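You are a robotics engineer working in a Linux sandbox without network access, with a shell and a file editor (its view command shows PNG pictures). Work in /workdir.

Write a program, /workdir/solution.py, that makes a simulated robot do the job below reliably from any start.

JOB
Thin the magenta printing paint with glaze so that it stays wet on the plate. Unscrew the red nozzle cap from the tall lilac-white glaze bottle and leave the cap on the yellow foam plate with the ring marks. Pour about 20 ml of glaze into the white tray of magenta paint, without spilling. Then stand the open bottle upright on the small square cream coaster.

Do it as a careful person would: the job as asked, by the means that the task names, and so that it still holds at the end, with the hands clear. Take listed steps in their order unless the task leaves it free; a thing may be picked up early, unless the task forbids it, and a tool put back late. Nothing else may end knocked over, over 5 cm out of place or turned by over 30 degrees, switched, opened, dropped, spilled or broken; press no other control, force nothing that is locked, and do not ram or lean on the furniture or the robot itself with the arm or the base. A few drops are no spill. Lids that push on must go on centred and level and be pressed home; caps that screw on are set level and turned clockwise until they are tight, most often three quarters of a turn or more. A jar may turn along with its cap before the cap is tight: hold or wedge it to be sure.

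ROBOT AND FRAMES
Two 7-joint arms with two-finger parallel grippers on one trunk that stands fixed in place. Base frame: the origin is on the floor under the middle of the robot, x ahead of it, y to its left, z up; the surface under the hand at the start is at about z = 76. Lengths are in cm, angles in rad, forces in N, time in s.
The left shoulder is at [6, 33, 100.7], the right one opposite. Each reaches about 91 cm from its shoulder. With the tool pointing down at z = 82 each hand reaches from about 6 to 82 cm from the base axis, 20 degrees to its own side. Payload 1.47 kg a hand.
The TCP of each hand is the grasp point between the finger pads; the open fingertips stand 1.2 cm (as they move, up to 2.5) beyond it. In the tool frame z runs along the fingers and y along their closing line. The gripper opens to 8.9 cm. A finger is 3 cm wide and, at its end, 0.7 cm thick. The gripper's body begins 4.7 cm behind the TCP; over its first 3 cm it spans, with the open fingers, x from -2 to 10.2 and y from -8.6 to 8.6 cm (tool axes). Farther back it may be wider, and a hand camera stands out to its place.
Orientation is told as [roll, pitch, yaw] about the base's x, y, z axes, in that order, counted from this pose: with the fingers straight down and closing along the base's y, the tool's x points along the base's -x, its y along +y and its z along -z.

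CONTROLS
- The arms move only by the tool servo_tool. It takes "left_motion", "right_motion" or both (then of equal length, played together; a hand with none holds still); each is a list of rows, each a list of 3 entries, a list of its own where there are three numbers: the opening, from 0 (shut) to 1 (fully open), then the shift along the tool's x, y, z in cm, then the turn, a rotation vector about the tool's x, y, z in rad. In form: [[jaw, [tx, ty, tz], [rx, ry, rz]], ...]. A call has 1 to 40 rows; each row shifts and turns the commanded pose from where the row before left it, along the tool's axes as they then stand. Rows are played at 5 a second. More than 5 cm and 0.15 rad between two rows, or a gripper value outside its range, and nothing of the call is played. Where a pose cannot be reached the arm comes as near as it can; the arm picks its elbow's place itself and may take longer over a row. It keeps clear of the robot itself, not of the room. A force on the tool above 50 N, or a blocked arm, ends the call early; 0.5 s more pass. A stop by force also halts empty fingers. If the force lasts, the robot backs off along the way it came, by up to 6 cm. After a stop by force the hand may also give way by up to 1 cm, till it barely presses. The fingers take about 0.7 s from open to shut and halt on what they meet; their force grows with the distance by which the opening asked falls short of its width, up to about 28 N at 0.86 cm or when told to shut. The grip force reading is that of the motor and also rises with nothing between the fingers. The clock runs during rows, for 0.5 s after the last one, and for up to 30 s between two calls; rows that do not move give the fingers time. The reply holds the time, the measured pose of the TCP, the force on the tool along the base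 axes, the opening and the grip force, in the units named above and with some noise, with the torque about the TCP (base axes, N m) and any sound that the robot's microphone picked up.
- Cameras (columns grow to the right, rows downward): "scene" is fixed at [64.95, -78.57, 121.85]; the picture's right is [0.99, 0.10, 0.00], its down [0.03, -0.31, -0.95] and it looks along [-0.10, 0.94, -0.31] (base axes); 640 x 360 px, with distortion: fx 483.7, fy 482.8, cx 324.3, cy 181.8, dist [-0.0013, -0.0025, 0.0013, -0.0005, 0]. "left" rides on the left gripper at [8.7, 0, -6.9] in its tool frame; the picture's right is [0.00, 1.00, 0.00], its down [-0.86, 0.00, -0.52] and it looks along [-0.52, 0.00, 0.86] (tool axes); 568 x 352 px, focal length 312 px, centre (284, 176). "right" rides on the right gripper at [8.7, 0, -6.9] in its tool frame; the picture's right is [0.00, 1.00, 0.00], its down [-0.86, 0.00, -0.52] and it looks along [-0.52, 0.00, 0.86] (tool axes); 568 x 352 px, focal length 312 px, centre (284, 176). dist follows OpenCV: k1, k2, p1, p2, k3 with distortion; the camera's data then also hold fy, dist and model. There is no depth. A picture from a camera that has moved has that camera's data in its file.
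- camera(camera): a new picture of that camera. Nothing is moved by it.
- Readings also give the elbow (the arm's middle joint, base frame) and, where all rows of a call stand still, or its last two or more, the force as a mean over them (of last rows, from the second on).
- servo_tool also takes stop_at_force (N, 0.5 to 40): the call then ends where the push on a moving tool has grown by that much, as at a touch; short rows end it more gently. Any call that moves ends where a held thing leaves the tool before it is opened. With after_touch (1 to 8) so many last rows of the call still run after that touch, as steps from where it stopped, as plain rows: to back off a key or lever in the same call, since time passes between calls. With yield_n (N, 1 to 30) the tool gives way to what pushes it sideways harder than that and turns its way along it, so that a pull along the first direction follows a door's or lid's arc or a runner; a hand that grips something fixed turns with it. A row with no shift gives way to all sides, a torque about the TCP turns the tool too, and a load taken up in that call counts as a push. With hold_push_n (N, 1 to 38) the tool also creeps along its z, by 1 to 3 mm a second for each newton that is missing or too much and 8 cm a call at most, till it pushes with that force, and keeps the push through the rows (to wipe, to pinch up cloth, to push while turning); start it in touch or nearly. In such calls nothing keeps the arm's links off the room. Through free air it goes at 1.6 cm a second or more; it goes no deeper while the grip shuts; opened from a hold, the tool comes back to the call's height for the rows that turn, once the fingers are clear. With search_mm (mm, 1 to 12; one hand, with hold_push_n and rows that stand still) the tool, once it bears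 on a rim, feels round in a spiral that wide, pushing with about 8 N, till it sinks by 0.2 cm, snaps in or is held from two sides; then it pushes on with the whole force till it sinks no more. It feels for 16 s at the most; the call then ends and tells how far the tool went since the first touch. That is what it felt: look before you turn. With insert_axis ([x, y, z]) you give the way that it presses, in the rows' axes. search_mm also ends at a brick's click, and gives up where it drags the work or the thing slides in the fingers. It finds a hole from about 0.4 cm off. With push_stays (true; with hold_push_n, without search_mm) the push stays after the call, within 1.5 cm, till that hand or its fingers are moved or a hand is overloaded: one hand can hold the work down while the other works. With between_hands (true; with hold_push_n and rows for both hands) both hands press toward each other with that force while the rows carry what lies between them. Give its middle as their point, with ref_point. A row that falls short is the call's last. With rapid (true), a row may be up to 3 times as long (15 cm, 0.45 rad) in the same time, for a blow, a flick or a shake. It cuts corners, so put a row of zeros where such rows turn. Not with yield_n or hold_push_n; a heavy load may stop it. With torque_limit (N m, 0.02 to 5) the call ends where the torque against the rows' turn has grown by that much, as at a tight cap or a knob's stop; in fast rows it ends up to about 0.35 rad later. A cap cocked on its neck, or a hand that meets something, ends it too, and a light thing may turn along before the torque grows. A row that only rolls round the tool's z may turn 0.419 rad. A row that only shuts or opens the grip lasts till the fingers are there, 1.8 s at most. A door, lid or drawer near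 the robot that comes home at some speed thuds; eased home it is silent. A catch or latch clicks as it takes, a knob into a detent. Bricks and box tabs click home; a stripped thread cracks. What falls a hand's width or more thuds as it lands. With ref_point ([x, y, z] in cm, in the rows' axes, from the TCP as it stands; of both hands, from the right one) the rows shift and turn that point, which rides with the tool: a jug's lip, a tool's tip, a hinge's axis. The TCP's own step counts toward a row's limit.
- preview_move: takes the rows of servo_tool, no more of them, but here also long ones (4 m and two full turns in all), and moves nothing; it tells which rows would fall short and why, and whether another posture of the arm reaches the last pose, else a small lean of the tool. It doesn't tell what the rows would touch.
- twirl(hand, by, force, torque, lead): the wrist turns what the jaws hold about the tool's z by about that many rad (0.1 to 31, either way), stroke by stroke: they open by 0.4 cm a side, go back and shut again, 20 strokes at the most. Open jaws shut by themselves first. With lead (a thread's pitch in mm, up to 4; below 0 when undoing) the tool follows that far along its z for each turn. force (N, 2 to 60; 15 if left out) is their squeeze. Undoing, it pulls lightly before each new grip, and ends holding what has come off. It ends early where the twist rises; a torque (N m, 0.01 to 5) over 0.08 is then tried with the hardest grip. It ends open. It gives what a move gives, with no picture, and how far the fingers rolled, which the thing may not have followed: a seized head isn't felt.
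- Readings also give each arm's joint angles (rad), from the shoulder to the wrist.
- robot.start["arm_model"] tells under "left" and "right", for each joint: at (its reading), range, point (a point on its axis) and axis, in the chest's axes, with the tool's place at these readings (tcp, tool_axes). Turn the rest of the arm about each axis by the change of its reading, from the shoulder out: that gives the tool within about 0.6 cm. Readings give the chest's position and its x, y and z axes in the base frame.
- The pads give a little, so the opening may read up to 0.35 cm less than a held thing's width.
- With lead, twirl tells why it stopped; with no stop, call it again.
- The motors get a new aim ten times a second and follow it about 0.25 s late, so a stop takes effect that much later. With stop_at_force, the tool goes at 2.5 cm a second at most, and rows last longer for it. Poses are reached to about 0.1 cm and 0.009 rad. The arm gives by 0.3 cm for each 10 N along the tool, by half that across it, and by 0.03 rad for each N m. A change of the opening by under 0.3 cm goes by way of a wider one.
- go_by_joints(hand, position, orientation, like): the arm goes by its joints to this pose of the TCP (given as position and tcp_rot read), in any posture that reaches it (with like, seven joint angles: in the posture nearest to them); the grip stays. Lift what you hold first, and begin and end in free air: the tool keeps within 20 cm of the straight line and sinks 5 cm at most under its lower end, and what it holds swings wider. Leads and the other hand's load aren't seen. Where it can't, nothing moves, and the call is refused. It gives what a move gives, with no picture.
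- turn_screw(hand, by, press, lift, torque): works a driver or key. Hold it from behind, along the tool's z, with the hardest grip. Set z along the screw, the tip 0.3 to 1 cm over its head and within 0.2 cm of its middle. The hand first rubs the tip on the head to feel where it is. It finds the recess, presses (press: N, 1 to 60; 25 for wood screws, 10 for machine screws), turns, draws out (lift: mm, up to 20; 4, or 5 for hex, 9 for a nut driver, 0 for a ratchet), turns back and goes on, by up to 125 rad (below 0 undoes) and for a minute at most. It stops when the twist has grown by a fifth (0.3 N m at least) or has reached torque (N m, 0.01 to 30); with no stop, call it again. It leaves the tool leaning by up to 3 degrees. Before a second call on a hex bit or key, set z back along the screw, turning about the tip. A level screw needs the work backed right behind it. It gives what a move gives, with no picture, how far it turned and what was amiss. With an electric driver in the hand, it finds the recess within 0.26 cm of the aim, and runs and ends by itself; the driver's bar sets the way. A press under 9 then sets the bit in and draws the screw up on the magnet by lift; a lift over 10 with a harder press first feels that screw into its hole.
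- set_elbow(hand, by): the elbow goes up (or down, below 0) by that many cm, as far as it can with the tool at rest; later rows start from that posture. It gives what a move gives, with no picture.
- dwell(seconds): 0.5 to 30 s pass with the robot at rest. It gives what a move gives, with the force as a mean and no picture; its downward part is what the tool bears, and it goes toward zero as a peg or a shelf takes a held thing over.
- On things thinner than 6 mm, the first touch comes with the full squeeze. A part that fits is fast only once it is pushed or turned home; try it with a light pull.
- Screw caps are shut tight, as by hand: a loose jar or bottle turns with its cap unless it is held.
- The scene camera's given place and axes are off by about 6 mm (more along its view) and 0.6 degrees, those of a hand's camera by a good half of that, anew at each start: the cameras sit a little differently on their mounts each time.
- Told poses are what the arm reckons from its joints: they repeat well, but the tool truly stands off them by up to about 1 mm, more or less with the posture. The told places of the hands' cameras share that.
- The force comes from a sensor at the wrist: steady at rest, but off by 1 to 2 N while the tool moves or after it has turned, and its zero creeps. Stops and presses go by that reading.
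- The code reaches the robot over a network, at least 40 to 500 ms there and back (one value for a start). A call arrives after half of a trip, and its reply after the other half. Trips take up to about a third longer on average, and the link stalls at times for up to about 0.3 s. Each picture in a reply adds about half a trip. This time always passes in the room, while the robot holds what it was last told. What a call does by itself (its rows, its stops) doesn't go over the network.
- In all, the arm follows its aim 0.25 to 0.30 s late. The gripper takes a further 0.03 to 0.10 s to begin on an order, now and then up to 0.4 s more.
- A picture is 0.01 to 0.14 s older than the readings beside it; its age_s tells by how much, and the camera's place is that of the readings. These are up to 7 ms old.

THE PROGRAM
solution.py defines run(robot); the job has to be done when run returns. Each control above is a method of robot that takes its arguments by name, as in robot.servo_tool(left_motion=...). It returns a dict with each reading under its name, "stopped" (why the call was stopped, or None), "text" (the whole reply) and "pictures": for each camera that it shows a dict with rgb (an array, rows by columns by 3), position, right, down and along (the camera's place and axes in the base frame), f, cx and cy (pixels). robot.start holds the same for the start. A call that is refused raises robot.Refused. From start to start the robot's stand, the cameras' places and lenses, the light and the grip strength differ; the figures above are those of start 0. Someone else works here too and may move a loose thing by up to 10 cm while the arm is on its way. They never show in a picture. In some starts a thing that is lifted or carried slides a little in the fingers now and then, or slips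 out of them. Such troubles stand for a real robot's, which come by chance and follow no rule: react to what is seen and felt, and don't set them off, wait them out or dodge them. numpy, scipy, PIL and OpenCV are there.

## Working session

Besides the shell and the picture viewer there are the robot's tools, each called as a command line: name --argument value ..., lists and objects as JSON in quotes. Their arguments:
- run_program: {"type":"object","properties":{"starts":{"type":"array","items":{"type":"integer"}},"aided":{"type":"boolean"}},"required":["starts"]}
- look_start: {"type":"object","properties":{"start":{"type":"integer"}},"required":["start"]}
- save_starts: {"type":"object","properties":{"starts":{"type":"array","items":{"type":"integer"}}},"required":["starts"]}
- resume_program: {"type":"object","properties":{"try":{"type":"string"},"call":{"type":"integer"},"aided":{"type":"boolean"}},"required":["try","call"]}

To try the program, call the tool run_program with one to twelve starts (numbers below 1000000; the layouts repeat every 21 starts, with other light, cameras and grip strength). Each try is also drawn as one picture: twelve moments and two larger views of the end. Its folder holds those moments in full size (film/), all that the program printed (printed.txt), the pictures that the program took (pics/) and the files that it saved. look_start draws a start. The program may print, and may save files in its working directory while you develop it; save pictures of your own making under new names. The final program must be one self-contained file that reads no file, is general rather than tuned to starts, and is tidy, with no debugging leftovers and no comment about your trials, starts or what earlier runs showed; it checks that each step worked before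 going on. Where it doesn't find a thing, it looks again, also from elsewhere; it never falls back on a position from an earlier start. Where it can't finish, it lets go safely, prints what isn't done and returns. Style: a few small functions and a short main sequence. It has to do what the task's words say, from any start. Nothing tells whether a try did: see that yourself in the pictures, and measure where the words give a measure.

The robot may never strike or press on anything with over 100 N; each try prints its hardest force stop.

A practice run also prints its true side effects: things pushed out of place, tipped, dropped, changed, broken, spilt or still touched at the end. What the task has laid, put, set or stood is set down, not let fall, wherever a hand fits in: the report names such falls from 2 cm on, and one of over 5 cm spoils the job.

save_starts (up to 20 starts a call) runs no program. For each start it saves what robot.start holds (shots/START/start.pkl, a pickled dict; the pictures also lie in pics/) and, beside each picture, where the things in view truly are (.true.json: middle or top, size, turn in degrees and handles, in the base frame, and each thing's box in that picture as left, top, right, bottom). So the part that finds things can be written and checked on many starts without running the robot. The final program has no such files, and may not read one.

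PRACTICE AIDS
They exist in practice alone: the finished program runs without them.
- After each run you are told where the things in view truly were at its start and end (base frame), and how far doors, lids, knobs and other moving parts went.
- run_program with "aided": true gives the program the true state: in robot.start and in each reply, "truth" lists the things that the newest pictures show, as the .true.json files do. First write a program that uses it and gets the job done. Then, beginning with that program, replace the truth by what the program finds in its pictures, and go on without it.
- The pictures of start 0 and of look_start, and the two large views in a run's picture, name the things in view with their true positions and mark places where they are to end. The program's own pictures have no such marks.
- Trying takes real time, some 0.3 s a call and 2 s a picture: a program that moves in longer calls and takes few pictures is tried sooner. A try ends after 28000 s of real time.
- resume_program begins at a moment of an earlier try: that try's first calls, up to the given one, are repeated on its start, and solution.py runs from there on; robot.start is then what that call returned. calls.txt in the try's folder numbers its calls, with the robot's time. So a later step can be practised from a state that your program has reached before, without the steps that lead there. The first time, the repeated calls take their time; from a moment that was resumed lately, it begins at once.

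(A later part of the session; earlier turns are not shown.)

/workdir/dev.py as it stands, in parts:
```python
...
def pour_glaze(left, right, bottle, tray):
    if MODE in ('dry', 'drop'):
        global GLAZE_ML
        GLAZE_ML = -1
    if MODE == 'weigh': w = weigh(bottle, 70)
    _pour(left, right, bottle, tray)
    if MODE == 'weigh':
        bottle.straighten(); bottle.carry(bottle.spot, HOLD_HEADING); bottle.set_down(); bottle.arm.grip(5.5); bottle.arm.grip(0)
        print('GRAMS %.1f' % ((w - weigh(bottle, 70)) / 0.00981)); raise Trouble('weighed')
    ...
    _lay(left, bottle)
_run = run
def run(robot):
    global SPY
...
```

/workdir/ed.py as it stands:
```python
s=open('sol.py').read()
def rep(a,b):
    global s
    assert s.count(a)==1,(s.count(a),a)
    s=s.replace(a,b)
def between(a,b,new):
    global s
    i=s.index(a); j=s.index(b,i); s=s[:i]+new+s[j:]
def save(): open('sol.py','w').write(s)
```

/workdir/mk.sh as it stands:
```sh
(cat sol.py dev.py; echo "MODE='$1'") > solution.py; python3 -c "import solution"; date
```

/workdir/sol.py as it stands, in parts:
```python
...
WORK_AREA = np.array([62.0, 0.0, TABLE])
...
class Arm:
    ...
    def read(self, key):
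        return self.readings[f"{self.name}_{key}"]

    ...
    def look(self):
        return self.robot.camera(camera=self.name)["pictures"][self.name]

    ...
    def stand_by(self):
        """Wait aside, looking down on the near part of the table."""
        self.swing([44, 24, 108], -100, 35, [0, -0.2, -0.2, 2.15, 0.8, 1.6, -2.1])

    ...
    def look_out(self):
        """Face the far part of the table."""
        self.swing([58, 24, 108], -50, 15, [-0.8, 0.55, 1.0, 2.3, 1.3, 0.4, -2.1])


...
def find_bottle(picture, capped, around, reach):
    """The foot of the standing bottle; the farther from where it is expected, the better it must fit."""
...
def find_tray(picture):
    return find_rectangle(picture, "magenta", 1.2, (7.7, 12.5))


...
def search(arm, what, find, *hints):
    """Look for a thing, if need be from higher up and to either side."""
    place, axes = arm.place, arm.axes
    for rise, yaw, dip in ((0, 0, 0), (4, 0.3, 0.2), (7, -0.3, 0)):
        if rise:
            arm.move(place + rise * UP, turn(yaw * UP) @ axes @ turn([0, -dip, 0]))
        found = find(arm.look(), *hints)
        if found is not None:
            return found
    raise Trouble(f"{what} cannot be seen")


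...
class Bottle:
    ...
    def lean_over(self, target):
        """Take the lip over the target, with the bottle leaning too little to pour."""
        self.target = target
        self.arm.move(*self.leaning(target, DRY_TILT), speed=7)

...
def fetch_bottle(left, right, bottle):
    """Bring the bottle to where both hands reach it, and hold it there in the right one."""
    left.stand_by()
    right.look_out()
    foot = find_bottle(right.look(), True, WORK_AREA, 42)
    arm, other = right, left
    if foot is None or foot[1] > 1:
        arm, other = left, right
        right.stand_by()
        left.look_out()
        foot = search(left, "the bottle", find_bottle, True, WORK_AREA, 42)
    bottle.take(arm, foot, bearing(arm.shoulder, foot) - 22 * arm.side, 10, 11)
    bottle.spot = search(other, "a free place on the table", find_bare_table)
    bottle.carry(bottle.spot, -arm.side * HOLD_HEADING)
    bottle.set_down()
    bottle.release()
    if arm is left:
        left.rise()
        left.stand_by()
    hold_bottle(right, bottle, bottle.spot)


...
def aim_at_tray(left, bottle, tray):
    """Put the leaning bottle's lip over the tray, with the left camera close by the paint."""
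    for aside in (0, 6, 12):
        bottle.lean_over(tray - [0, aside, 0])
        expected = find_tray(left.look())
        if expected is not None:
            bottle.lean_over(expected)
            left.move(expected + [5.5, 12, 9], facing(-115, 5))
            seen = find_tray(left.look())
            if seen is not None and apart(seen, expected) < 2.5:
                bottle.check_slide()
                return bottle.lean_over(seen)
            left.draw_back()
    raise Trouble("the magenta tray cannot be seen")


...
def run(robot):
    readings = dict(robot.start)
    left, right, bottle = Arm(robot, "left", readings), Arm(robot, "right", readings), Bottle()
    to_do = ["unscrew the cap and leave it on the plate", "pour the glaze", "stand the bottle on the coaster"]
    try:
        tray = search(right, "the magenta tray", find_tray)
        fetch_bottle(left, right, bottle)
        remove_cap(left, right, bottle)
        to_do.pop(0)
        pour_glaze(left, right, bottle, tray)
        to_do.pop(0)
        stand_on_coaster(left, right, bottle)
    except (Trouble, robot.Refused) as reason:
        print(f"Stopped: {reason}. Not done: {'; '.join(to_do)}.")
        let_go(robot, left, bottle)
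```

View /workdir/runs/019_start49/film.png

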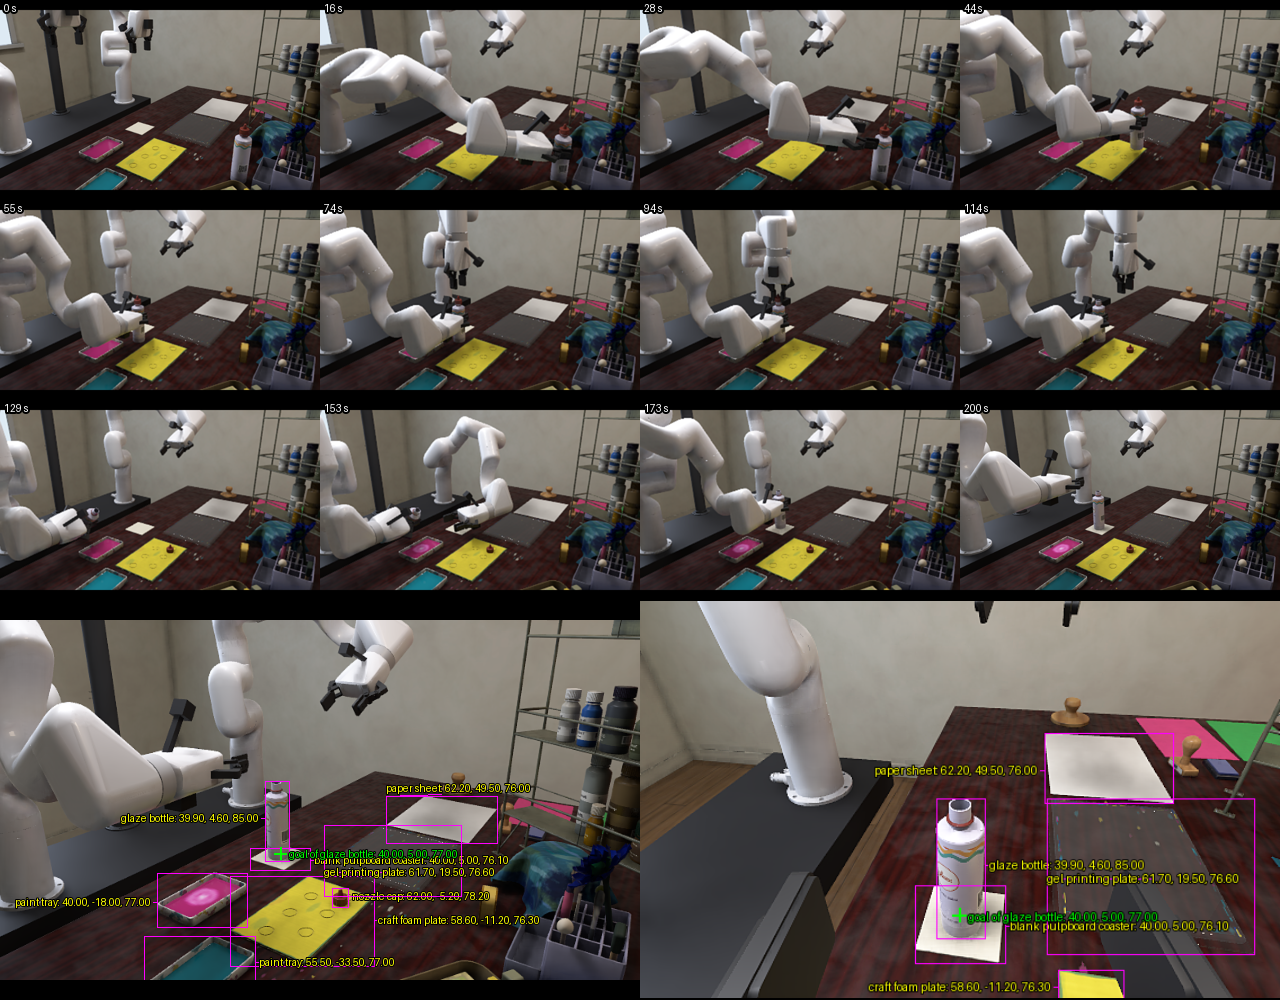

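```bash
cd /workdir && ls runs/019_start49 runs/019_start49/film; ls runs/019_start49/pics | tail -40; head -c 1500 runs/019_start49/calls.txt
```

```text
runs/019_start49:
calls.txt
film
film.png
pics
printed.txt
solution.py

runs/019_start49/film:
00_0s.png
01_16s.png
02_28s.png
03_44s.png
04_55s.png
05_74s.png
06_94s.png
07_114s.png
08_129s.png
09_153s.png
10_173s.png
11_200s.png
143_left.json
143_left.png
145_left.json
145_left.png
147_left.json
147_left.png
149_left.json
149_left.png
152_left.json
152_left.png
154_left.json
154_left.png
155_left.json
155_left.png
159_right.json
159_right.png
161_right.json
161_right.png
163_right.json
163_right.png
165_right.json
165_right.png
167_right.json
167_right.png
174_right.json
174_right.png
176_right.json
176_right.png
179_right.json
179_right.png
182_right.json
182_right.png
184_right.json
184_right.png
186_right.json
186_right.png
190_left.json
190_left.png
193_right.json
193_right.png
1 0.1 s camera
2 2.1 s go_by_joints
3 5.2 s go_by_joints
4 5.3 s camera
5 8.8 s servo_tool
6 8.9 s camera
7 10.5 s servo_tool
8 10.6 s camera
9 12.0 s servo_tool
10 12.2 s camera
11 14.0 s servo_tool
12 15.7 s servo_tool
13 15.8 s camera
14 16.0 s camera
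15 18.3 s servo_tool
16 18.5 s camera
17 20.2 s servo_tool
18 21.8 s servo_tool
19 23.5 s servo_tool
20 25.4 s servo_tool
21 26.6 s servo_tool
22 26.7 s camera
23 28.3 s servo_tool
24 28.5 s camera
25 29.9 s servo_tool
26 30.0 s camera
27 31.8 s servo_tool
28 33.5 s servo_tool
29 33.7 s camera
30 35.4 s servo_tool
31 35.6 s camera
32 37.2 s servo_tool
33 37.4 s camera
34 39.0 s servo_tool
35 39.1 s camera
36 40.8 s servo_tool
37 41.0 s camera
38 42.6 s servo_tool
39 42.7 s camera
40 44.4 s servo_tool
41 44.5 s camera
42 46.2 s servo_tool
43 46.3 s camera
44 47.9 s servo_tool
45 48.1 s camera
46 49.7 s servo_tool
47 49.8 s camera
48 51.5 s servo_tool
49 51.6 s camera
50 55.2 s servo_tool
51 56.5 s servo_tool
52 58.2 s servo_tool
53 60.1 s servo_tool
54 61.4 s servo_tool
55 61.5 s camera
56 63.1 s servo_tool
57 63.3 s camera
58 64.7 s servo_tool
59 64.9 s camera
60 66.7 s servo_tool
61 68.6 s servo_tool
62 73.7 s servo_tool
63 73.8 s camera
64 76.8 s servo_tool
65 77.0 s camera
66 78.6 s servo_tool
67 79.7 s servo_tool
68 81.4 s servo_tool
69 83.5 s servo_tool
70 93.7 s twirl
71 95.6 s servo_tool
72 97.9 s servo_tool
73 100.0 s servo_tool
74 101.1 s servo_tool
75 101.3 s camera
76 103.0 s servo_tool
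77 103.2 s camera
78 104.5 s
```

```bash
cd /workdir && cat > ends.py <<'E'
import sys,glob,cv2,numpy as np
T=[]
for d in sorted(glob.glob(sys.argv[1])):
    a=cv2.imread(sorted(glob.glob(d+'/film/*.png'))[-1]); a=cv2.resize(a,(640,360))[120:350,110:410]
    b=cv2.imread(sorted(glob.glob(d+'/pics/*_left.png'))[-1]); b=cv2.resize(b[:, 60:510],(294,230),interpolation=cv2.INTER_AREA)
    t=np.hstack([a,b]); cv2.putText(t,d.split('start')[1],(4,20),0,0.7,(0,255,0),2); T.append(t)
while len(T)%3: T.append(0*T[0])
cv2.imwrite('ends.png',np.vstack([np.hstack(T[i:i+3]) for i in range(0,len(T),3)]))
E
python3 ends.py 'runs/019_*'
```

```text
(no output)
```

View /workdir/ends.png

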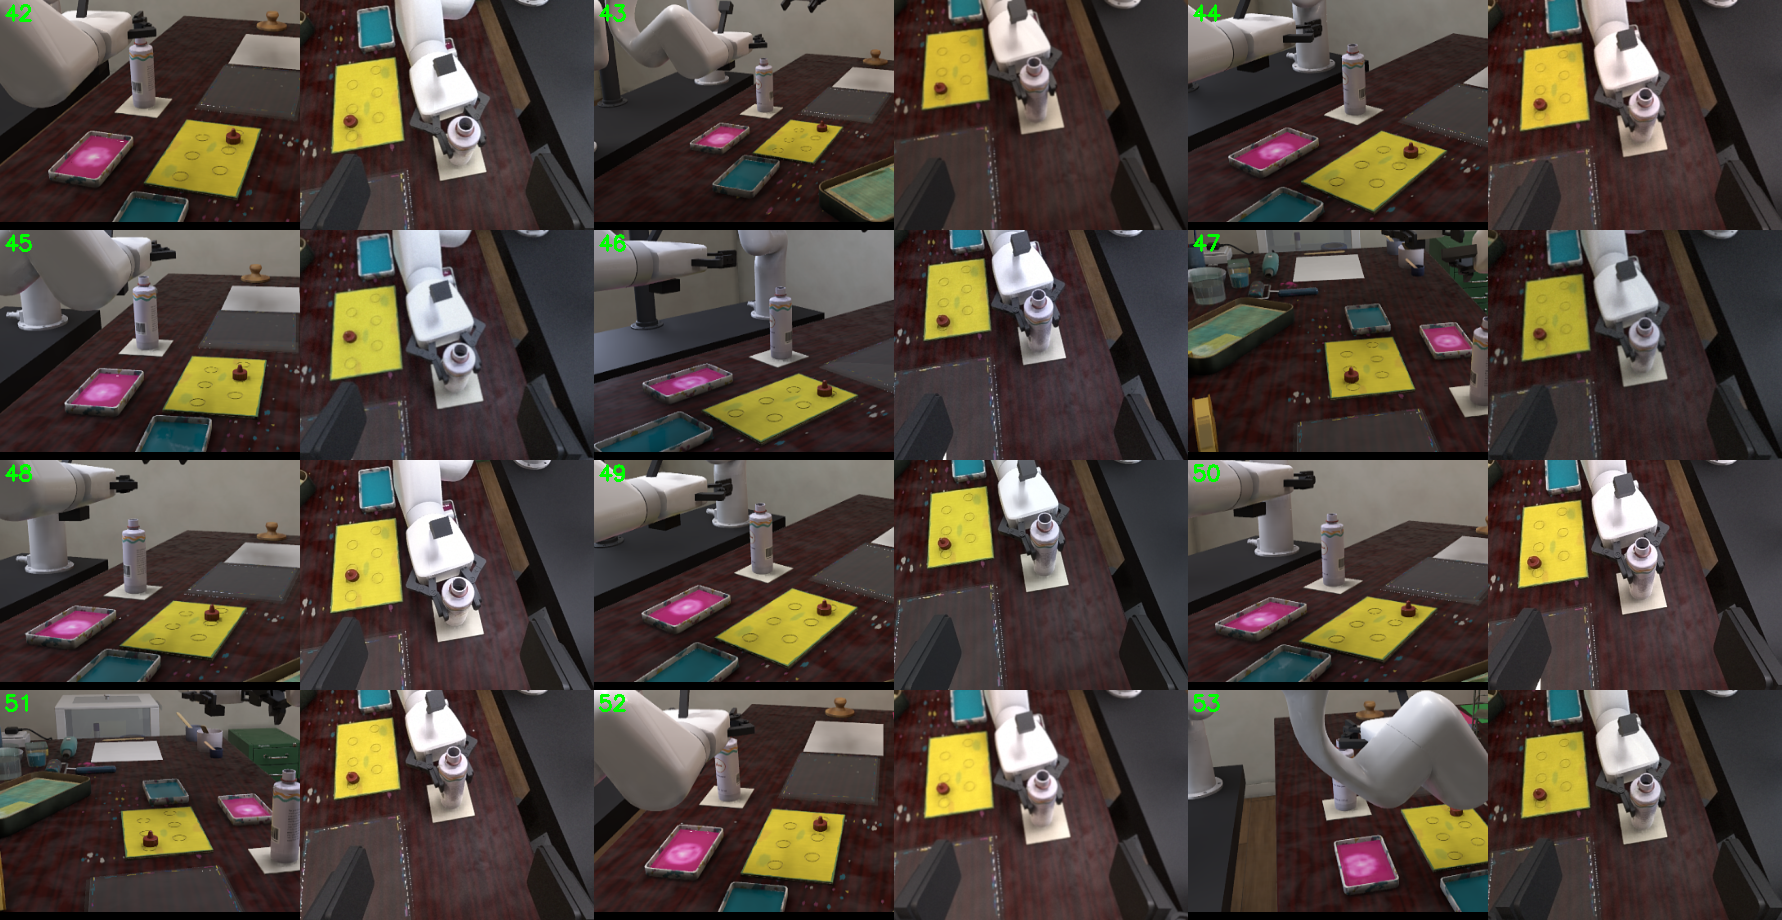

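```bash
cd /workdir && cat > pours.py <<'E'
import sys,glob,cv2,json,numpy as np
T=[]
for d in sorted(glob.glob(sys.argv[1])):
    F=[f for f in sorted(glob.glob(d+'/pics/*_left.json'))]
    def pos(f):
        j=json.load(open(f)); j=j.get('camera',j) if isinstance(j.get('camera'),dict) else j
        return np.array(j['position']),np.array(j['along'])
    F=[f for f in F if pos(f)[0][2]<97 and pos(f)[0][0]<58 and pos(f)[1][1]<-0.6 and pos(f)[1][0]<-0.25]
    b=cv2.imread(F[-1][:-4]+'png')[:,60:510].copy(); cv2.putText(b,d.split('start')[1]+' n%d'%len(F),(4,20),0,0.7,(0,255,0),2); T.append(b)
while len(T)%4: T.append(0*T[0])
cv2.imwrite('pours.png',np.vstack([np.hstack(T[i:i+4]) for i in range(0,len(T),4)]))
E
cat runs/019_start49/pics/155_left.json; python3 pours.py 'runs/019_*'
```

```text
{"position": [44.21, 24.8, 119.0], "right": [-0.9842, 0.1774, -0.0028], "down": [0.163, 0.8988, -0.4068], "along": [-0.0696, -0.4009, -0.9135], "f": 312.0, "cx": 284.0, "cy": 176.0, "age_s": 0.027}
```

View /workdir/pours.png

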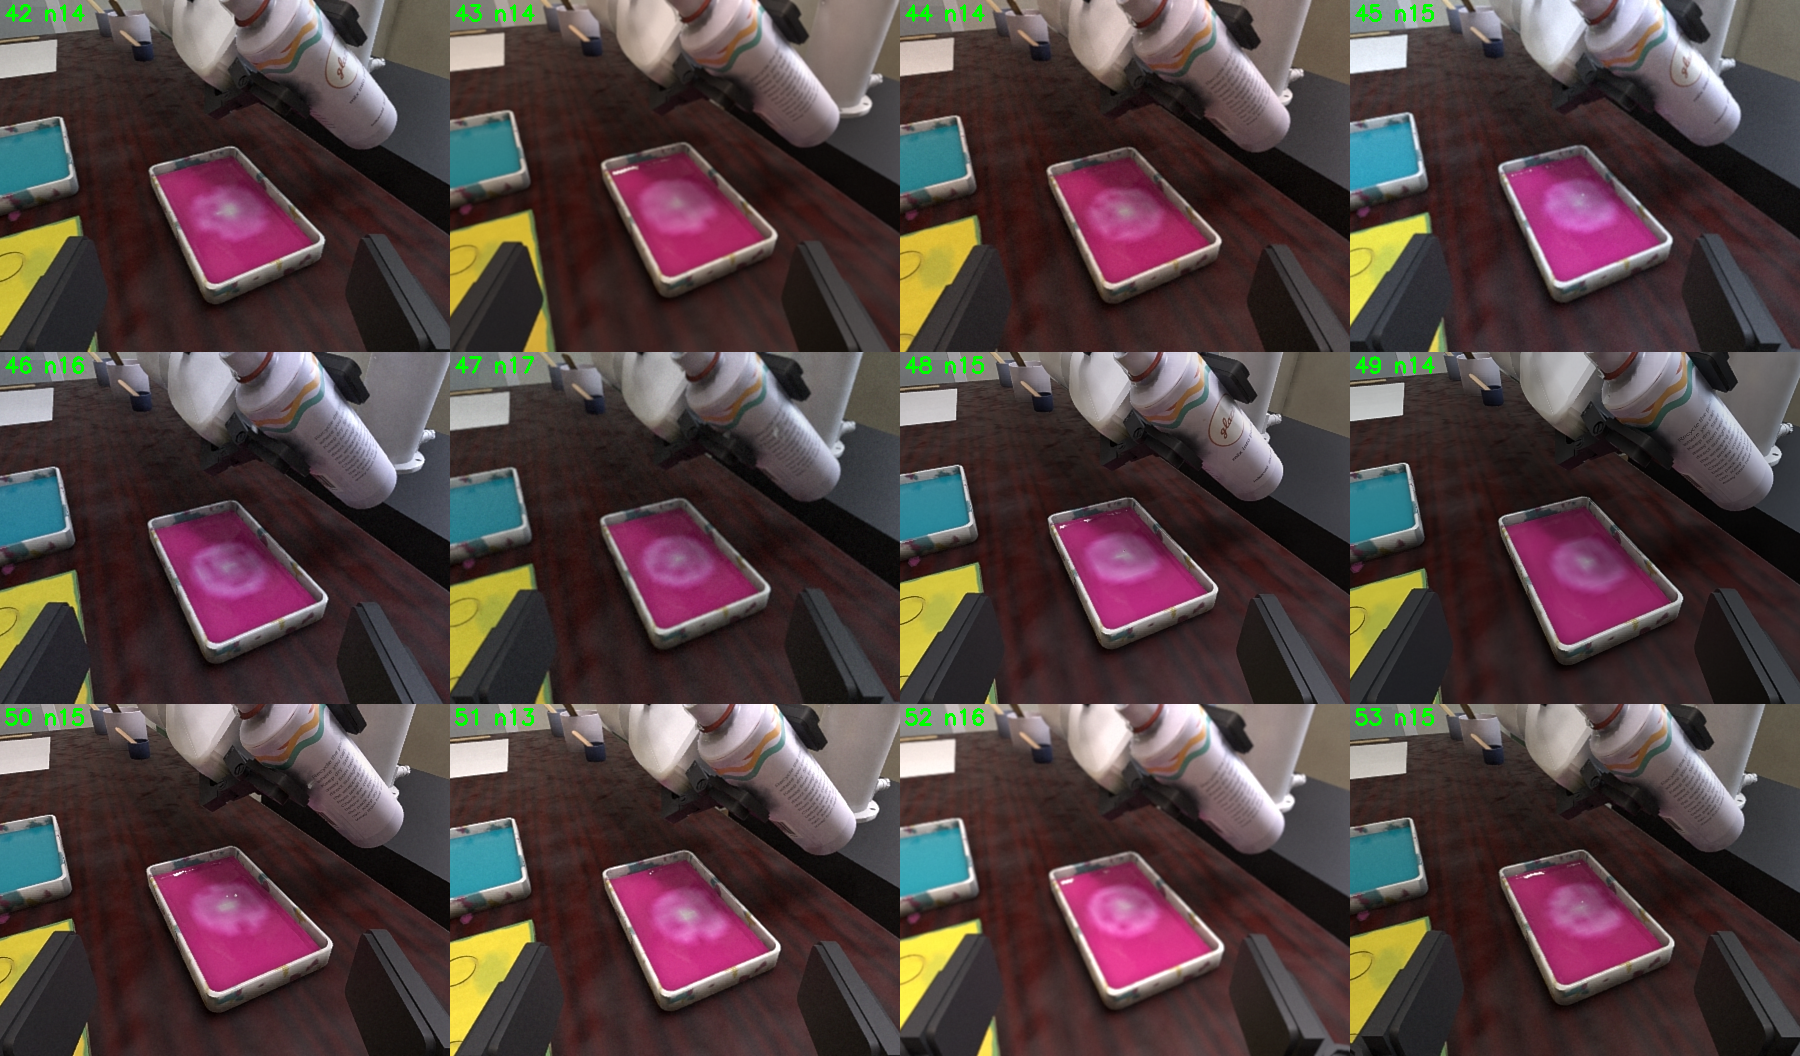

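run_program --starts '[1008,2311,40517,77703,123456,250007,314159,480012,555555,690021,812345,999983]' --aided false

```text
start 1008: the program ran to its end; ended at 11 s after 7 calls; force stops 0; side effects: none; picture: runs/020_start1008/film.png
truly, at the start (base frame, cm): glaze bottle middle [87.7, 3.3, 84.7], turned -86.0 degrees; paint tray middle [40.0, -8.0, 77.0], turned -90.0 degrees; blank pulpboard coaster middle [40.0, 15.0, 76.1], turned -90.0 degrees; paint tray middle [55.5, -23.5, 77.0], turned -88.0 degrees; craft foam plate middle [58.6, -1.2, 76.3], turned -90.0 degrees
truly, at the end (base frame, cm): glaze bottle middle [87.7, 3.3, 84.7], turned -86.0 degrees; paint tray middle [40.0, -8.0, 77.0], turned -90.0 degrees; blank pulpboard coaster middle [40.0, 15.0, 76.1], turned -90.0 degrees; gel printing plate middle [61.7, 29.5, 76.6], turned -90.0 degrees; paint tray middle [55.5, -23.5, 77.0], turned -88.0 degrees; craft foam plate middle [58.6, -1.2, 76.3], turned -90.0 degrees
Stopped: the magenta tray cannot be seen. Not done: unscrew the cap and leave it on the plate; pour the glaze; stand the bottle on the coaster.

start 2311: the program ran to its end; ended at 167 s after 139 calls; force stops 0; side effects: none; picture: runs/020_start2311/film.png
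truly, at the start (base frame, cm): glaze bottle middle [87.7, -6.7, 84.7], turned -86.0 degrees; paint tray middle [40.0, -18.0, 77.0], turned -90.0 degrees; blank pulpboard coaster middle [40.0, 5.0, 76.1], turned -90.0 degrees; craft foam plate middle [58.6, -11.2, 76.3], turned -90.0 degrees; paint tray middle [55.5, -33.5, 77.0], turned -88.0 degrees
truly, at the end (base frame, cm): glaze bottle middle [40.0, 5.2, 85.0], turned -26.0 degrees; paint tray middle [40.0, -18.0, 77.0], turned -90.0 degrees; blank pulpboard coaster middle [40.0, 5.0, 76.1], turned -90.0 degrees; craft foam plate middle [58.6, -11.2, 76.3], turned -90.0 degrees; nozzle cap middle [61.2, -4.0, 78.2], turned 154.0 degrees; paint tray middle [55.5, -33.5, 77.0], turned -88.0 degrees; gel printing plate middle [61.7, 19.5, 76.6], turned -90.0 degrees; paper sheet middle [62.2, 49.5, 76.0], its own corners [[51.2, 63.2, 76.0], [51.7, 35.4, 76.0], [73.2, 35.7, 76.0], [72.8, 63.6, 76.0]], 100% lying open
Poured about 19 ml.

start 40517: the program ran to its end; ended at 202 s after 154 calls; force stops 0; side effects: none; picture: runs/020_start40517/film.png
truly, at the start (base frame, cm): glaze bottle middle [87.7, -1.7, 84.7], turned -86.0 degrees; paint tray middle [40.0, -13.0, 77.0], turned -90.0 degrees; blank pulpboard coaster middle [40.0, 10.0, 76.1], turned -90.0 degrees; gel printing plate middle [61.7, 24.5, 76.6], turned -90.0 degrees
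truly, at the end (base frame, cm): glaze bottle middle [40.3, 10.3, 85.0], turned -35.0 degrees; paint tray middle [40.0, -13.0, 77.0], turned -90.0 degrees; blank pulpboard coaster middle [40.0, 10.0, 76.1], turned -90.0 degrees; craft foam plate middle [58.6, -6.2, 76.3], turned -90.0 degrees; nozzle cap middle [61.7, -0.7, 78.2], turned 147.0 degrees; paint tray middle [55.5, -28.5, 77.0], turned -88.0 degrees; gel printing plate middle [61.7, 24.5, 76.6], turned -90.0 degrees
Poured about 20 ml.

start 77703: the program ran to its end; ended at 158 s after 146 calls; force stops 0; side effects: none; picture: runs/020_start77703/film.png
truly, at the start (base frame, cm): glaze bottle middle [87.7, 3.3, 84.7], turned -86.0 degrees; paint tray middle [40.0, -8.0, 77.0], turned -90.0 degrees; blank pulpboard coaster middle [40.0, 15.0, 76.1], turned -90.0 degrees; paint tray middle [55.5, -23.5, 77.0], turned -88.0 degrees; craft foam plate middle [58.6, -1.2, 76.3], turned -90.0 degrees
truly, at the end (base frame, cm): glaze bottle middle [39.7, 14.9, 85.0], turned -145.0 degrees; paint tray middle [40.0, -8.0, 77.0], turned -90.0 degrees; blank pulpboard coaster middle [40.0, 15.0, 76.1], turned -90.0 degrees; craft foam plate middle [58.6, -1.2, 76.3], turned -90.0 degrees; nozzle cap middle [62.2, -2.7, 78.2], turned 35.0 degrees; paint tray middle [55.5, -23.5, 77.0], turned -88.0 degrees; gel printing plate middle [61.7, 29.5, 76.6], turned -90.0 degrees
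truly, parts that move: brayer roller turns from 0 (shut) to 360 (open) degrees: 0 at the start, 0 to 0 on the way, 0 at the end
Poured about 21 ml.

start 123456: the program ran to its end; ended at 151 s after 143 calls; force stops 0; side effects: none; picture: runs/020_start123456/film.png
truly, at the start (base frame, cm): glaze bottle middle [87.7, -1.7, 84.7], turned -86.0 degrees; paint tray middle [40.0, -13.0, 77.0], turned -90.0 degrees; blank pulpboard coaster middle [40.0, 10.0, 76.1], turned -90.0 degrees; paint tray middle [55.5, -28.5, 77.0], turned -88.0 degrees; craft foam plate middle [58.6, -6.2, 76.3], turned -90.0 degrees; gel printing plate middle [61.7, 24.5, 76.6], turned -90.0 degrees
truly, at the end (base frame, cm): glaze bottle middle [40.0, 9.9, 85.0], turned -30.0 degrees; paint tray middle [40.0, -13.0, 77.0], turned -90.0 degrees; blank pulpboard coaster middle [40.0, 10.0, 76.1], turned -90.0 degrees; craft foam plate middle [58.6, -6.2, 76.3], turned -90.0 degrees; nozzle cap middle [61.9, 0.6, 78.2], turned 150.0 degrees; paint tray middle [55.5, -28.5, 77.0], turned -88.0 degrees; gel printing plate middle [61.7, 24.5, 76.6], turned -90.0 degrees
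Poured about 21 ml.

start 250007: the program ran to its end; ended at 159 s after 137 calls; force stops 0; side effects: none; picture: runs/020_start250007/film.png
truly, at the start (base frame, cm): glaze bottle middle [87.7, -1.7, 84.7], turned -86.0 degrees; paint tray middle [40.0, -13.0, 77.0], turned -90.0 degrees; blank pulpboard coaster middle [40.0, 10.0, 76.1], turned -90.0 degrees; paint tray middle [55.5, -28.5, 77.0], turned -88.0 degrees
truly, at the end (base frame, cm): glaze bottle middle [40.2, 10.7, 85.0], turned -28.0 degrees; paint tray middle [40.0, -13.0, 77.0], turned -90.0 degrees; blank pulpboard coaster middle [40.0, 10.0, 76.1], turned -90.0 degrees; craft foam plate middle [58.6, -6.2, 76.3], turned -90.0 degrees; nozzle cap middle [61.3, -0.1, 78.2], turned 152.0 degrees; paint tray middle [55.5, -28.5, 77.0], turned -88.0 degrees; gel printing plate middle [61.7, 24.5, 76.6], turned -90.0 degrees
Poured about 21 ml.

start 314159: the program ran to its end; ended at 202 s after 137 calls; force stops 0; side effects: none; picture: runs/020_start314159/film.png
truly, at the start (base frame, cm): glaze bottle middle [87.7, -1.7, 84.7], turned -86.0 degrees; paint tray middle [40.0, -13.0, 77.0], turned -90.0 degrees; blank pulpboard coaster middle [40.0, 10.0, 76.1], turned -90.0 degrees; gel printing plate middle [61.7, 24.5, 76.6], turned -90.0 degrees
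truly, at the end (base frame, cm): glaze bottle middle [39.8, 10.1, 85.0], turned -35.0 degrees; paint tray middle [40.0, -13.0, 77.0], turned -90.0 degrees; blank pulpboard coaster middle [40.0, 10.0, 76.1], turned -90.0 degrees; craft foam plate middle [58.6, -6.2, 76.3], turned -90.0 degrees; nozzle cap middle [61.7, -1.8, 78.2], turned 149.0 degrees; paint tray middle [55.5, -28.5, 77.0], turned -88.0 degrees; gel printing plate middle [61.7, 24.5, 76.6], turned -90.0 degrees
Poured about 21 ml.

start 480012: the program ran to its end; ended at 149 s after 141 calls; force stops 0; side effects: none; picture: runs/020_start480012/film.png
truly, at the start (base frame, cm): glaze bottle middle [87.7, -1.7, 84.7], turned -86.0 degrees; paint tray middle [40.0, -13.0, 77.0], turned -90.0 degrees; blank pulpboard coaster middle [40.0, 10.0, 76.1], turned -90.0 degrees; paint tray middle [55.5, -28.5, 77.0], turned -88.0 degrees; craft foam plate middle [58.6, -6.2, 76.3], turned -90.0 degrees; gel printing plate middle [61.7, 24.5, 76.6], turned -90.0 degrees
truly, at the end (base frame, cm): glaze bottle middle [40.4, 9.8, 85.0], turned -30.0 degrees; paint tray middle [40.0, -13.0, 77.0], turned -90.0 degrees; blank pulpboard coaster middle [40.0, 10.0, 76.1], turned -90.0 degrees; craft foam plate middle [58.6, -6.2, 76.3], turned -90.0 degrees; nozzle cap middle [61.9, -1.8, 78.2], turned 150.0 degrees; paint tray middle [55.5, -28.5, 77.0], turned -88.0 degrees; gel printing plate middle [61.7, 24.5, 76.6], turned -90.0 degrees
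Poured about 21 ml.

start 555555: the program ran to its end; ended at 154 s after 144 calls; force stops 0; side effects: none; picture: runs/020_start555555/film.png
truly, at the start (base frame, cm): glaze bottle middle [87.7, 3.3, 84.7], turned -86.0 degrees; paint tray middle [40.0, -8.0, 77.0], turned -90.0 degrees; blank pulpboard coaster middle [40.0, 15.0, 76.1], turned -90.0 degrees; paint tray middle [55.5, -23.5, 77.0], turned -88.0 degrees
truly, at the end (base frame, cm): glaze bottle middle [40.1, 14.8, 85.0], turned -149.0 degrees; paint tray middle [40.0, -8.0, 77.0], turned -90.0 degrees; blank pulpboard coaster middle [40.0, 15.0, 76.1], turned -90.0 degrees; craft foam plate middle [58.6, -1.2, 76.3], turned -90.0 degrees; nozzle cap middle [62.0, 0.9, 78.2], turned 31.0 degrees; paint tray middle [55.5, -23.5, 77.0], turned -88.0 degrees; gel printing plate middle [61.7, 29.5, 76.6], turned -90.0 degrees
truly, parts that move: brayer roller turns from 0 (shut) to 360 (open) degrees: 0 at the start, 0 to 0 on the way, 0 at the end
Poured about 22 ml.

start 690021: the program ran to its end; ended at 183 s after 140 calls; force stops 0; side effects: none; picture: runs/020_start690021/film.png
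truly, at the start (base frame, cm): glaze bottle middle [87.7, 3.3, 84.7], turned -86.0 degrees; paint tray middle [40.0, -8.0, 77.0], turned -90.0 degrees; blank pulpboard coaster middle [40.0, 15.0, 76.1], turned -90.0 degrees; paint tray middle [55.5, -23.5, 77.0], turned -88.0 degrees; craft foam plate middle [58.6, -1.2, 76.3], turned -90.0 degrees
truly, at the end (base frame, cm): glaze bottle middle [40.2, 15.4, 85.0], turned -149.0 degrees; paint tray middle [40.0, -8.0, 77.0], turned -90.0 degrees; blank pulpboard coaster middle [40.0, 15.0, 76.1], turned -90.0 degrees; craft foam plate middle [58.6, -1.2, 76.3], turned -90.0 degrees; nozzle cap middle [61.8, 3.7, 78.2], turned 34.0 degrees; paint tray middle [55.5, -23.5, 77.0], turned -88.0 degrees; gel printing plate middle [61.7, 29.5, 76.6], turned -90.0 degrees
truly, parts that move: brayer roller turns from 0 (shut) to 360 (open) degrees: 0 at the start, 0 to 0 on the way, 0 at the end
Poured about 19 ml.

start 812345: the program ran to its end; ended at 157 s after 137 calls; force stops 0; side effects: none; picture: runs/020_start812345/film.png
truly, at the start (base frame, cm): glaze bottle middle [87.7, -1.7, 84.7], turned -86.0 degrees; paint tray middle [40.0, -13.0, 77.0], turned -90.0 degrees; blank pulpboard coaster middle [40.0, 10.0, 76.1], turned -90.0 degrees; paint tray middle [55.5, -28.5, 77.0], turned -88.0 degrees; craft foam plate middle [58.6, -6.2, 76.3], turned -90.0 degrees
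truly, at the end (base frame, cm): glaze bottle middle [40.1, 10.1, 85.0], turned -31.0 degrees; paint tray middle [40.0, -13.0, 77.0], turned -90.0 degrees; blank pulpboard coaster middle [40.0, 10.0, 76.1], turned -90.0 degrees; craft foam plate middle [58.6, -6.2, 76.3], turned -90.0 degrees; nozzle cap middle [61.4, -0.1, 78.2], turned 149.0 degrees; paint tray middle [55.5, -28.5, 77.0], turned -88.0 degrees; gel printing plate middle [61.7, 24.5, 76.6], turned -90.0 degrees
Poured about 19 ml.

start 999983: the program ran to its end; ended at 214 s after 137 calls; force stops 0; side effects: none; picture: runs/020_start999983/film.png
truly, at the start (base frame, cm): glaze bottle middle [87.7, -1.7, 84.7], turned -86.0 degrees; paint tray middle [40.0, -13.0, 77.0], turned -90.0 degrees; blank pulpboard coaster middle [40.0, 10.0, 76.1], turned -90.0 degrees; gel printing plate middle [61.7, 24.5, 76.6], turned -90.0 degrees; craft foam plate middle [58.6, -6.2, 76.3], turned -90.0 degrees; paint tray middle [55.5, -28.5, 77.0], turned -88.0 degrees
truly, at the end (base frame, cm): glaze bottle middle [39.8, 10.7, 85.0], turned -35.0 degrees; paint tray middle [40.0, -13.0, 77.0], turned -90.0 degrees; blank pulpboard coaster middle [40.0, 10.0, 76.1], turned -90.0 degrees; craft foam plate middle [58.6, -6.2, 76.3], turned -90.0 degrees; nozzle cap middle [61.4, -0.1, 78.2], turned 152.0 degrees; paint tray middle [55.5, -28.5, 77.0], turned -88.0 degrees; gel printing plate middle [61.7, 24.5, 76.6], turned -90.0 degrees
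Poured about 20 ml.
```

```bash
cd /workdir && ls runs/020_start1008/pics; python3 - <<'E'
import glob,cv2,numpy as np
F=sorted(glob.glob('runs/020_start1008/pics/*_right.png'))+sorted(glob.glob('runs/020_start1008/pics/*_left.png'))
T=[cv2.imread(f) for f in F]
while len(T)%3: T.append(0*T[0])
cv2.imwrite('m1008.png',np.vstack([np.hstack(T[i:i+3]) for i in range(0,len(T),3)]))
E
```

```text
000_left.json
000_left.png
000_right.json
000_right.png
000_scene.json
000_scene.png
001_right.json
001_right.png
003_right.json
003_right.png
005_right.json
005_right.png
```

View /workdir/m1008.png

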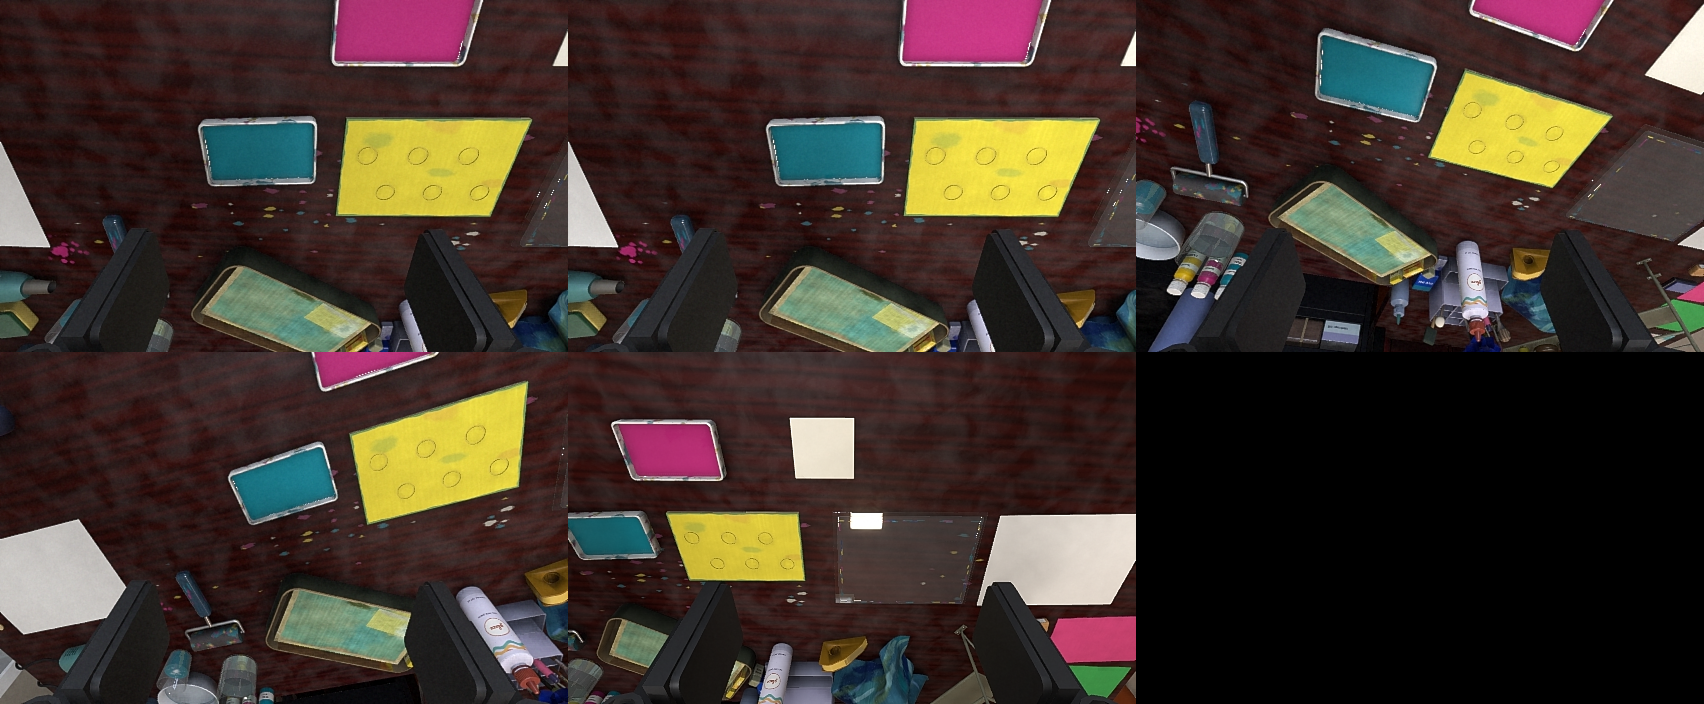

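```bash
cd /workdir && cat > t12.py <<'E'
import glob,json,cv2,numpy as np
from sol import *
np.set_printoptions(precision=1,suppress=True)
def load(f):
    j=json.load(open(f)); p={k:np.array(v) if isinstance(v,list) else v for k,v in j.items()}
    p['rgb']=cv2.imread(f[:-4]+'png')[...,::-1]; return p
seen=set();S=[]
for d in sorted(glob.glob('runs/0*'))[::-1]:
    n=d.split('start')[1]
    if n in seen: continue
    F=[f for f in sorted(glob.glob(d+'/pics/*_left.json')) if np.linalg.norm(np.array(json.load(open(f))['position'])-[44.2,24.8,119])<2]
    if not F: continue
    seen.add(n)
    S.append([json.load(open(d+'/pics/000_%s.json'%h))['position'] for h in('left','right')])
    print(d,F[0][-13:],find_tray(load(F[0])),np.array(S[-1]).ravel())
S=np.array(S);print(S.min(0),S.max(0))
print(open('runs/020_start1008/pics/000_right.json').read())
E
python3 t12.py
```

```text
runs/020_start999983 016_left.json [ 40.1 -12.4  76. ] [ 35.2  15.  113.6  27.  -16.  119.3]
runs/020_start812345 016_left.json [ 40.1 -12.9  76. ] [ 26.5  17.4 121.3  33.6 -18.8 114.1]
runs/020_start77703 099_left.json [39.8 -8.7 76. ] [ 25.8  18.5 123.4  27.4 -15.5 116.1]
runs/020_start690021 101_left.json [40.2 -8.1 76. ] [ 27.4  15.2 119.8  28.  -14.1 115.4]
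runs/020_start555555 099_left.json [40.1 -8.5 76. ] [ 27.8  14.4 119.2  26.7 -16.8 119.6]
runs/020_start480012 015_left.json [ 40.2 -13.1  76. ] [ 27.4  15.4 117.2  34.6 -16.4 113.8]
runs/020_start40517 016_left.json [ 40.5 -12.9  76. ] [ 32.6  20.9 118.2  27.1 -15.8 123.2]
runs/020_start314159 016_left.json [ 39.7 -13.2  76. ] [ 27.3  15.4 118.7  26.7 -16.7 124.2]
runs/020_start250007 016_left.json [ 40.  -12.5  76. ] [ 27.4  15.3 119.8  25.4 -19.3 121.3]
runs/020_start2311 016_left.json [ 39.9 -17.6  76. ] [ 28.1  13.5 122.5  25.8 -18.7 117.8]
runs/020_start123456 015_left.json [ 39.8 -13.6  76. ] [ 27.9  14.  117.   31.8 -22.4 116.4]
runs/019_start53 016_left.json [ 39.9 -13.1  76. ] [ 33.8  18.4 114.8  34.2 -23.9 121.2]
runs/019_start52 015_left.json [ 40.3 -13.5  76. ] [ 26.8  16.6 123.7  28.2 -13.3 117.5]
runs/019_start51 016_left.json [ 39.8 -18.5  76. ] [ 27.9  14.1 121.2  25.8 -18.8 117.7]
runs/019_start50 016_left.json [ 40.1 -14.   76. ] [ 28.2  13.  123.   28.2 -13.3 120.4]
runs/019_start49 016_left.json [ 39.9 -19.   76. ] [ 29.4   9.2 117.9  23.8 -21.9 123.1]
runs/019_start48 123_left.json [40.3 -7.4 76. ] [ 25.8  18.7 120.5  28.9 -11.1 113.7]
runs/019_start47 015_left.json [ 40.3 -12.6  76. ] [ 27.3  15.5 123.1  26.4 -17.4 117.5]
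runs/019_start46 016_left.json [ 40.5 -18.2  76. ] [ 29.6   8.1 120.   30.8 -24.3 114.6]
runs/019_start45 100_left.json [40.1 -8.3 76. ] [ 25.8  18.5 123.9  28.6 -12.6 116.8]
runs/019_start44 016_left.json [ 40.1 -12.8  76. ] [ 28.5  12.2 117.2  31.8 -22.3 114.5]
runs/019_start43 016_left.json [ 41. -18.  76.] [ 28.9  10.9 124.2  27.2 -15.6 121.6]
runs/019_start42 101_left.json [40.1 -7.9 76. ] [ 30.9  24.1 114.6  28.9 -10.8 123.5]
runs/018_start33 016_left.json [ 40.  -12.8  76. ] [ 28.1  13.4 114.9  26.3 -17.9 118.1]
runs/018_start31 016_left.json [ 39.6 -13.5  76. ] [ 28.2  13.4 119.9  31.8 -22.1 114.6]
runs/018_start26 016_left.json [ 39.7 -12.8  76. ] [ 28.   13.8 121.2  26.  -18.3 122.7]
runs/018_start24 093_left.json [39.7 -6.9 76. ] [ 26.8  16.6 119.3  28.3 -12.6 121.2]
runs/018_start22 015_left.json [ 39.7 -18.6  76. ] [ 28.7  11.6 114.7  29.9 -25.4 119. ]
runs/018_start21 093_left.json [40.9 -8.7 76. ] [ 25.1  19.9 118.7  26.6 -16.9 123.1]
runs/017_start39 016_left.json [ 40.2 -13.3  76. ] [ 33.6  18.7 115.2  33.1 -20.1 116. ]
runs/017_start37 015_left.json [ 40.8 -13.6  76. ] [ 26.8  16.8 123.2  27.1 -15.8 118. ]
runs/017_start36 015_left.json [ 40.4 -13.1  76. ] [ 27.6  14.7 116.6  25.5 -19.3 119.8]
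runs/017_start35 016_left.json [ 40.2 -13.1  76. ] [ 32.6  20.9 114.3  25.9 -18.6 122.1]
runs/017_start19 016_left.json [ 40.3 -12.7  76. ] [ 33.9  18.  113.6  25.3 -19.3 124.3]
runs/017_start18 016_left.json [ 39.7 -13.3  76. ] [ 33.1  20.  118.4  27.9 -13.8 118.3]
runs/017_start17 016_left.json [ 39.9 -13.4  76. ] [ 27.5  15.1 119.7  26.4 -17.3 121.7]
runs/017_start16 015_left.json [ 40.  -13.7  76. ] [ 34.9  15.6 113.5  26.8 -16.6 116.7]
runs/017_start12 016_left.json [ 40.1 -12.8  76. ] [ 28.6  11.9 116.6  26.1 -18.1 122.7]
runs/016_start7 016_left.json [ 40.4 -18.2  76. ] [ 29.   10.7 114.9  29.8 -25.7 116.9]
runs/016_start6 137_left.json [40.4 -7.8 76. ] [ 27.6  14.6 121.8  28.7 -11.5 119.6]
runs/016_start38 016_left.json [ 39.9 -13.4  76. ] [ 28.2  13.3 122.5  27.8 -14.2 120.1]
runs/016_start32 015_left.json [ 40.3 -13.2  76. ] [ 27.4  15.3 117.2  27.4 -15.1 116. ]
runs/016_start20 016_left.json [ 40.1 -13.6  76. ] [ 28.5  12.4 114.5  26.  -18.4 117.7]
runs/016_start15 016_left.json [ 40.2 -12.9  76. ] [ 27.3  15.4 119.1  28.  -13.8 120.9]
runs/016_start14 016_left.json [ 40.4 -12.3  76. ] [ 27.4  15.4 120.9  27.2 -15.4 124.1]
runs/015_start34 016_left.json [ 40.5 -13.6  76. ] [ 27.4  15.3 117.9  28.2 -13.3 115.8]
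runs/015_start28 016_left.json [ 40.2 -17.5  76. ] [ 29.6   8.1 116.8  24.4 -21.1 123.7]
runs/015_start27 119_left.json None [ 27.2  15.7 122.   28.4 -12.9 123.7]
runs/015_start25 015_left.json [ 40.2 -18.8  76. ] [ 28.9  11.2 120.7  24.9 -20.4 121.6]
runs/015_start23 015_left.json [ 39.8 -13.3  76. ] [ 26.8  16.7 120.6  26.4 -17.4 119.3]
runs/014_start30 015_left.json [ 40.2 -18.   76. ] [ 28.6  12.1 117.5  31.4 -23.  115.9]
runs/014_start29 016_left.json [ 39.9 -12.8  76. ] [ 28.3  12.8 114.5  31.9 -22.1 117.3]
runs/013_start13 017_left.json [ 40.2 -12.9  76. ] [ 28.5  12.4 115.8  28.  -13.9 117.8]
runs/013_start10 016_left.json [ 40.4 -14.   76. ] [ 28.4  12.7 114.7  26.6 -16.9 118.8]
runs/012_start9 017_left.json [ 39.9 -17.4  76. ] [ 29.1  10.1 113.6  27.  -16.2 119.9]
runs/012_start8 016_left.json [ 39.7 -13.2  76. ] [ 28.8  11.3 113.6  25.8 -18.5 119.4]
runs/012_start2 017_left.json [ 40.3 -13.9  76. ] [ 28.8  11.3 124.1  26.8 -16.6 117. ]
runs/012_start11 016_left.json [ 40.  -13.8  76. ] [ 28.5  12.3 114.2  33.1 -19.9 114.7]
runs/012_start1 017_left.json [ 40.1 -18.9  76. ] [ 28.2  12.9 122.3  25.9 -18.1 119.3]
runs/011_start3 092_left.json [39.6 -7.9 76. ] [ 27.9  13.9 123.7  34.4 -17.  113.8]
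[[ 25.1   8.1 113.5]
 [ 23.8 -25.7 113.7]] [[ 35.2  24.1 124.2]
 [ 34.6 -10.8 124.3]]
{"position": [36.92, -20.0, 113.49], "right": [0.0024, 1.0, 0.0006], "down": [0.856, -0.0024, 0.5169], "along": [0.5169, -0.0007, -0.856], "f": 312.0, "cx": 284.0, "cy": 176.0, "age_s": 0.028}
```

```bash
cd /workdir && cp sol.py sol_v2.py && python3 - <<'E'
from ed import *
rep("""    left.stand_by()
    right.look_out()
    foot = find_bottle(right.look(), True, WORK_AREA, 42)
""","""    foot = find_bottle(right.look(), True, WORK_AREA, 42)
""")
rep("""        tray = search(right, "the magenta tray", find_tray)
""","""        left.stand_by()
        right.look_out()
        tray = search(left, "the magenta tray", find_tray)
""")
rep("((0, 0, 0), (4, 0.3, 0.2), (7, -0.3, 0))","((0, 0, 0), (4, 0.3, 0.2), (7, -0.3, 0), (9, 0, -0.2))")
rep("if need be from higher up and to either side.","if need be from higher up and in other directions.")
rep("""    for aside in (0, 6, 12):
        bottle.lean_over(tray - [0, aside, 0])
        expected = find_tray(left.look())
""","""    for aside in (0, 10, 12):
        bottle.lean_over(tray - [0, aside, 0])
        expected = search(left, "the magenta tray", find_tray) if aside else find_tray(left.look())
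""")
save()
s=open('dev.py').read()
s=s.replace("_run = run\n","""_ft = find_tray; _sc = shows_coaster; CNT = [0, 0]
def find_tray(p):
    CNT[0] += 1; o = _ft(p)
    return None if MODE == 'blind' and CNT[0] in (1, 2, 3, 5, 6, 7) else o
def shows_coaster(*a):
    CNT[1] += 1
    return _sc(*a) and not (MODE == 'blind' and CNT[1] == 1)
_run = run
""").replace("if MODE in ('dry', 'drop'):","if MODE in ('dry', 'drop', 'blind'):")
open('dev.py','w').write(s)
E
sh mk.sh blind
```

```text
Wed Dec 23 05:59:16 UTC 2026
```

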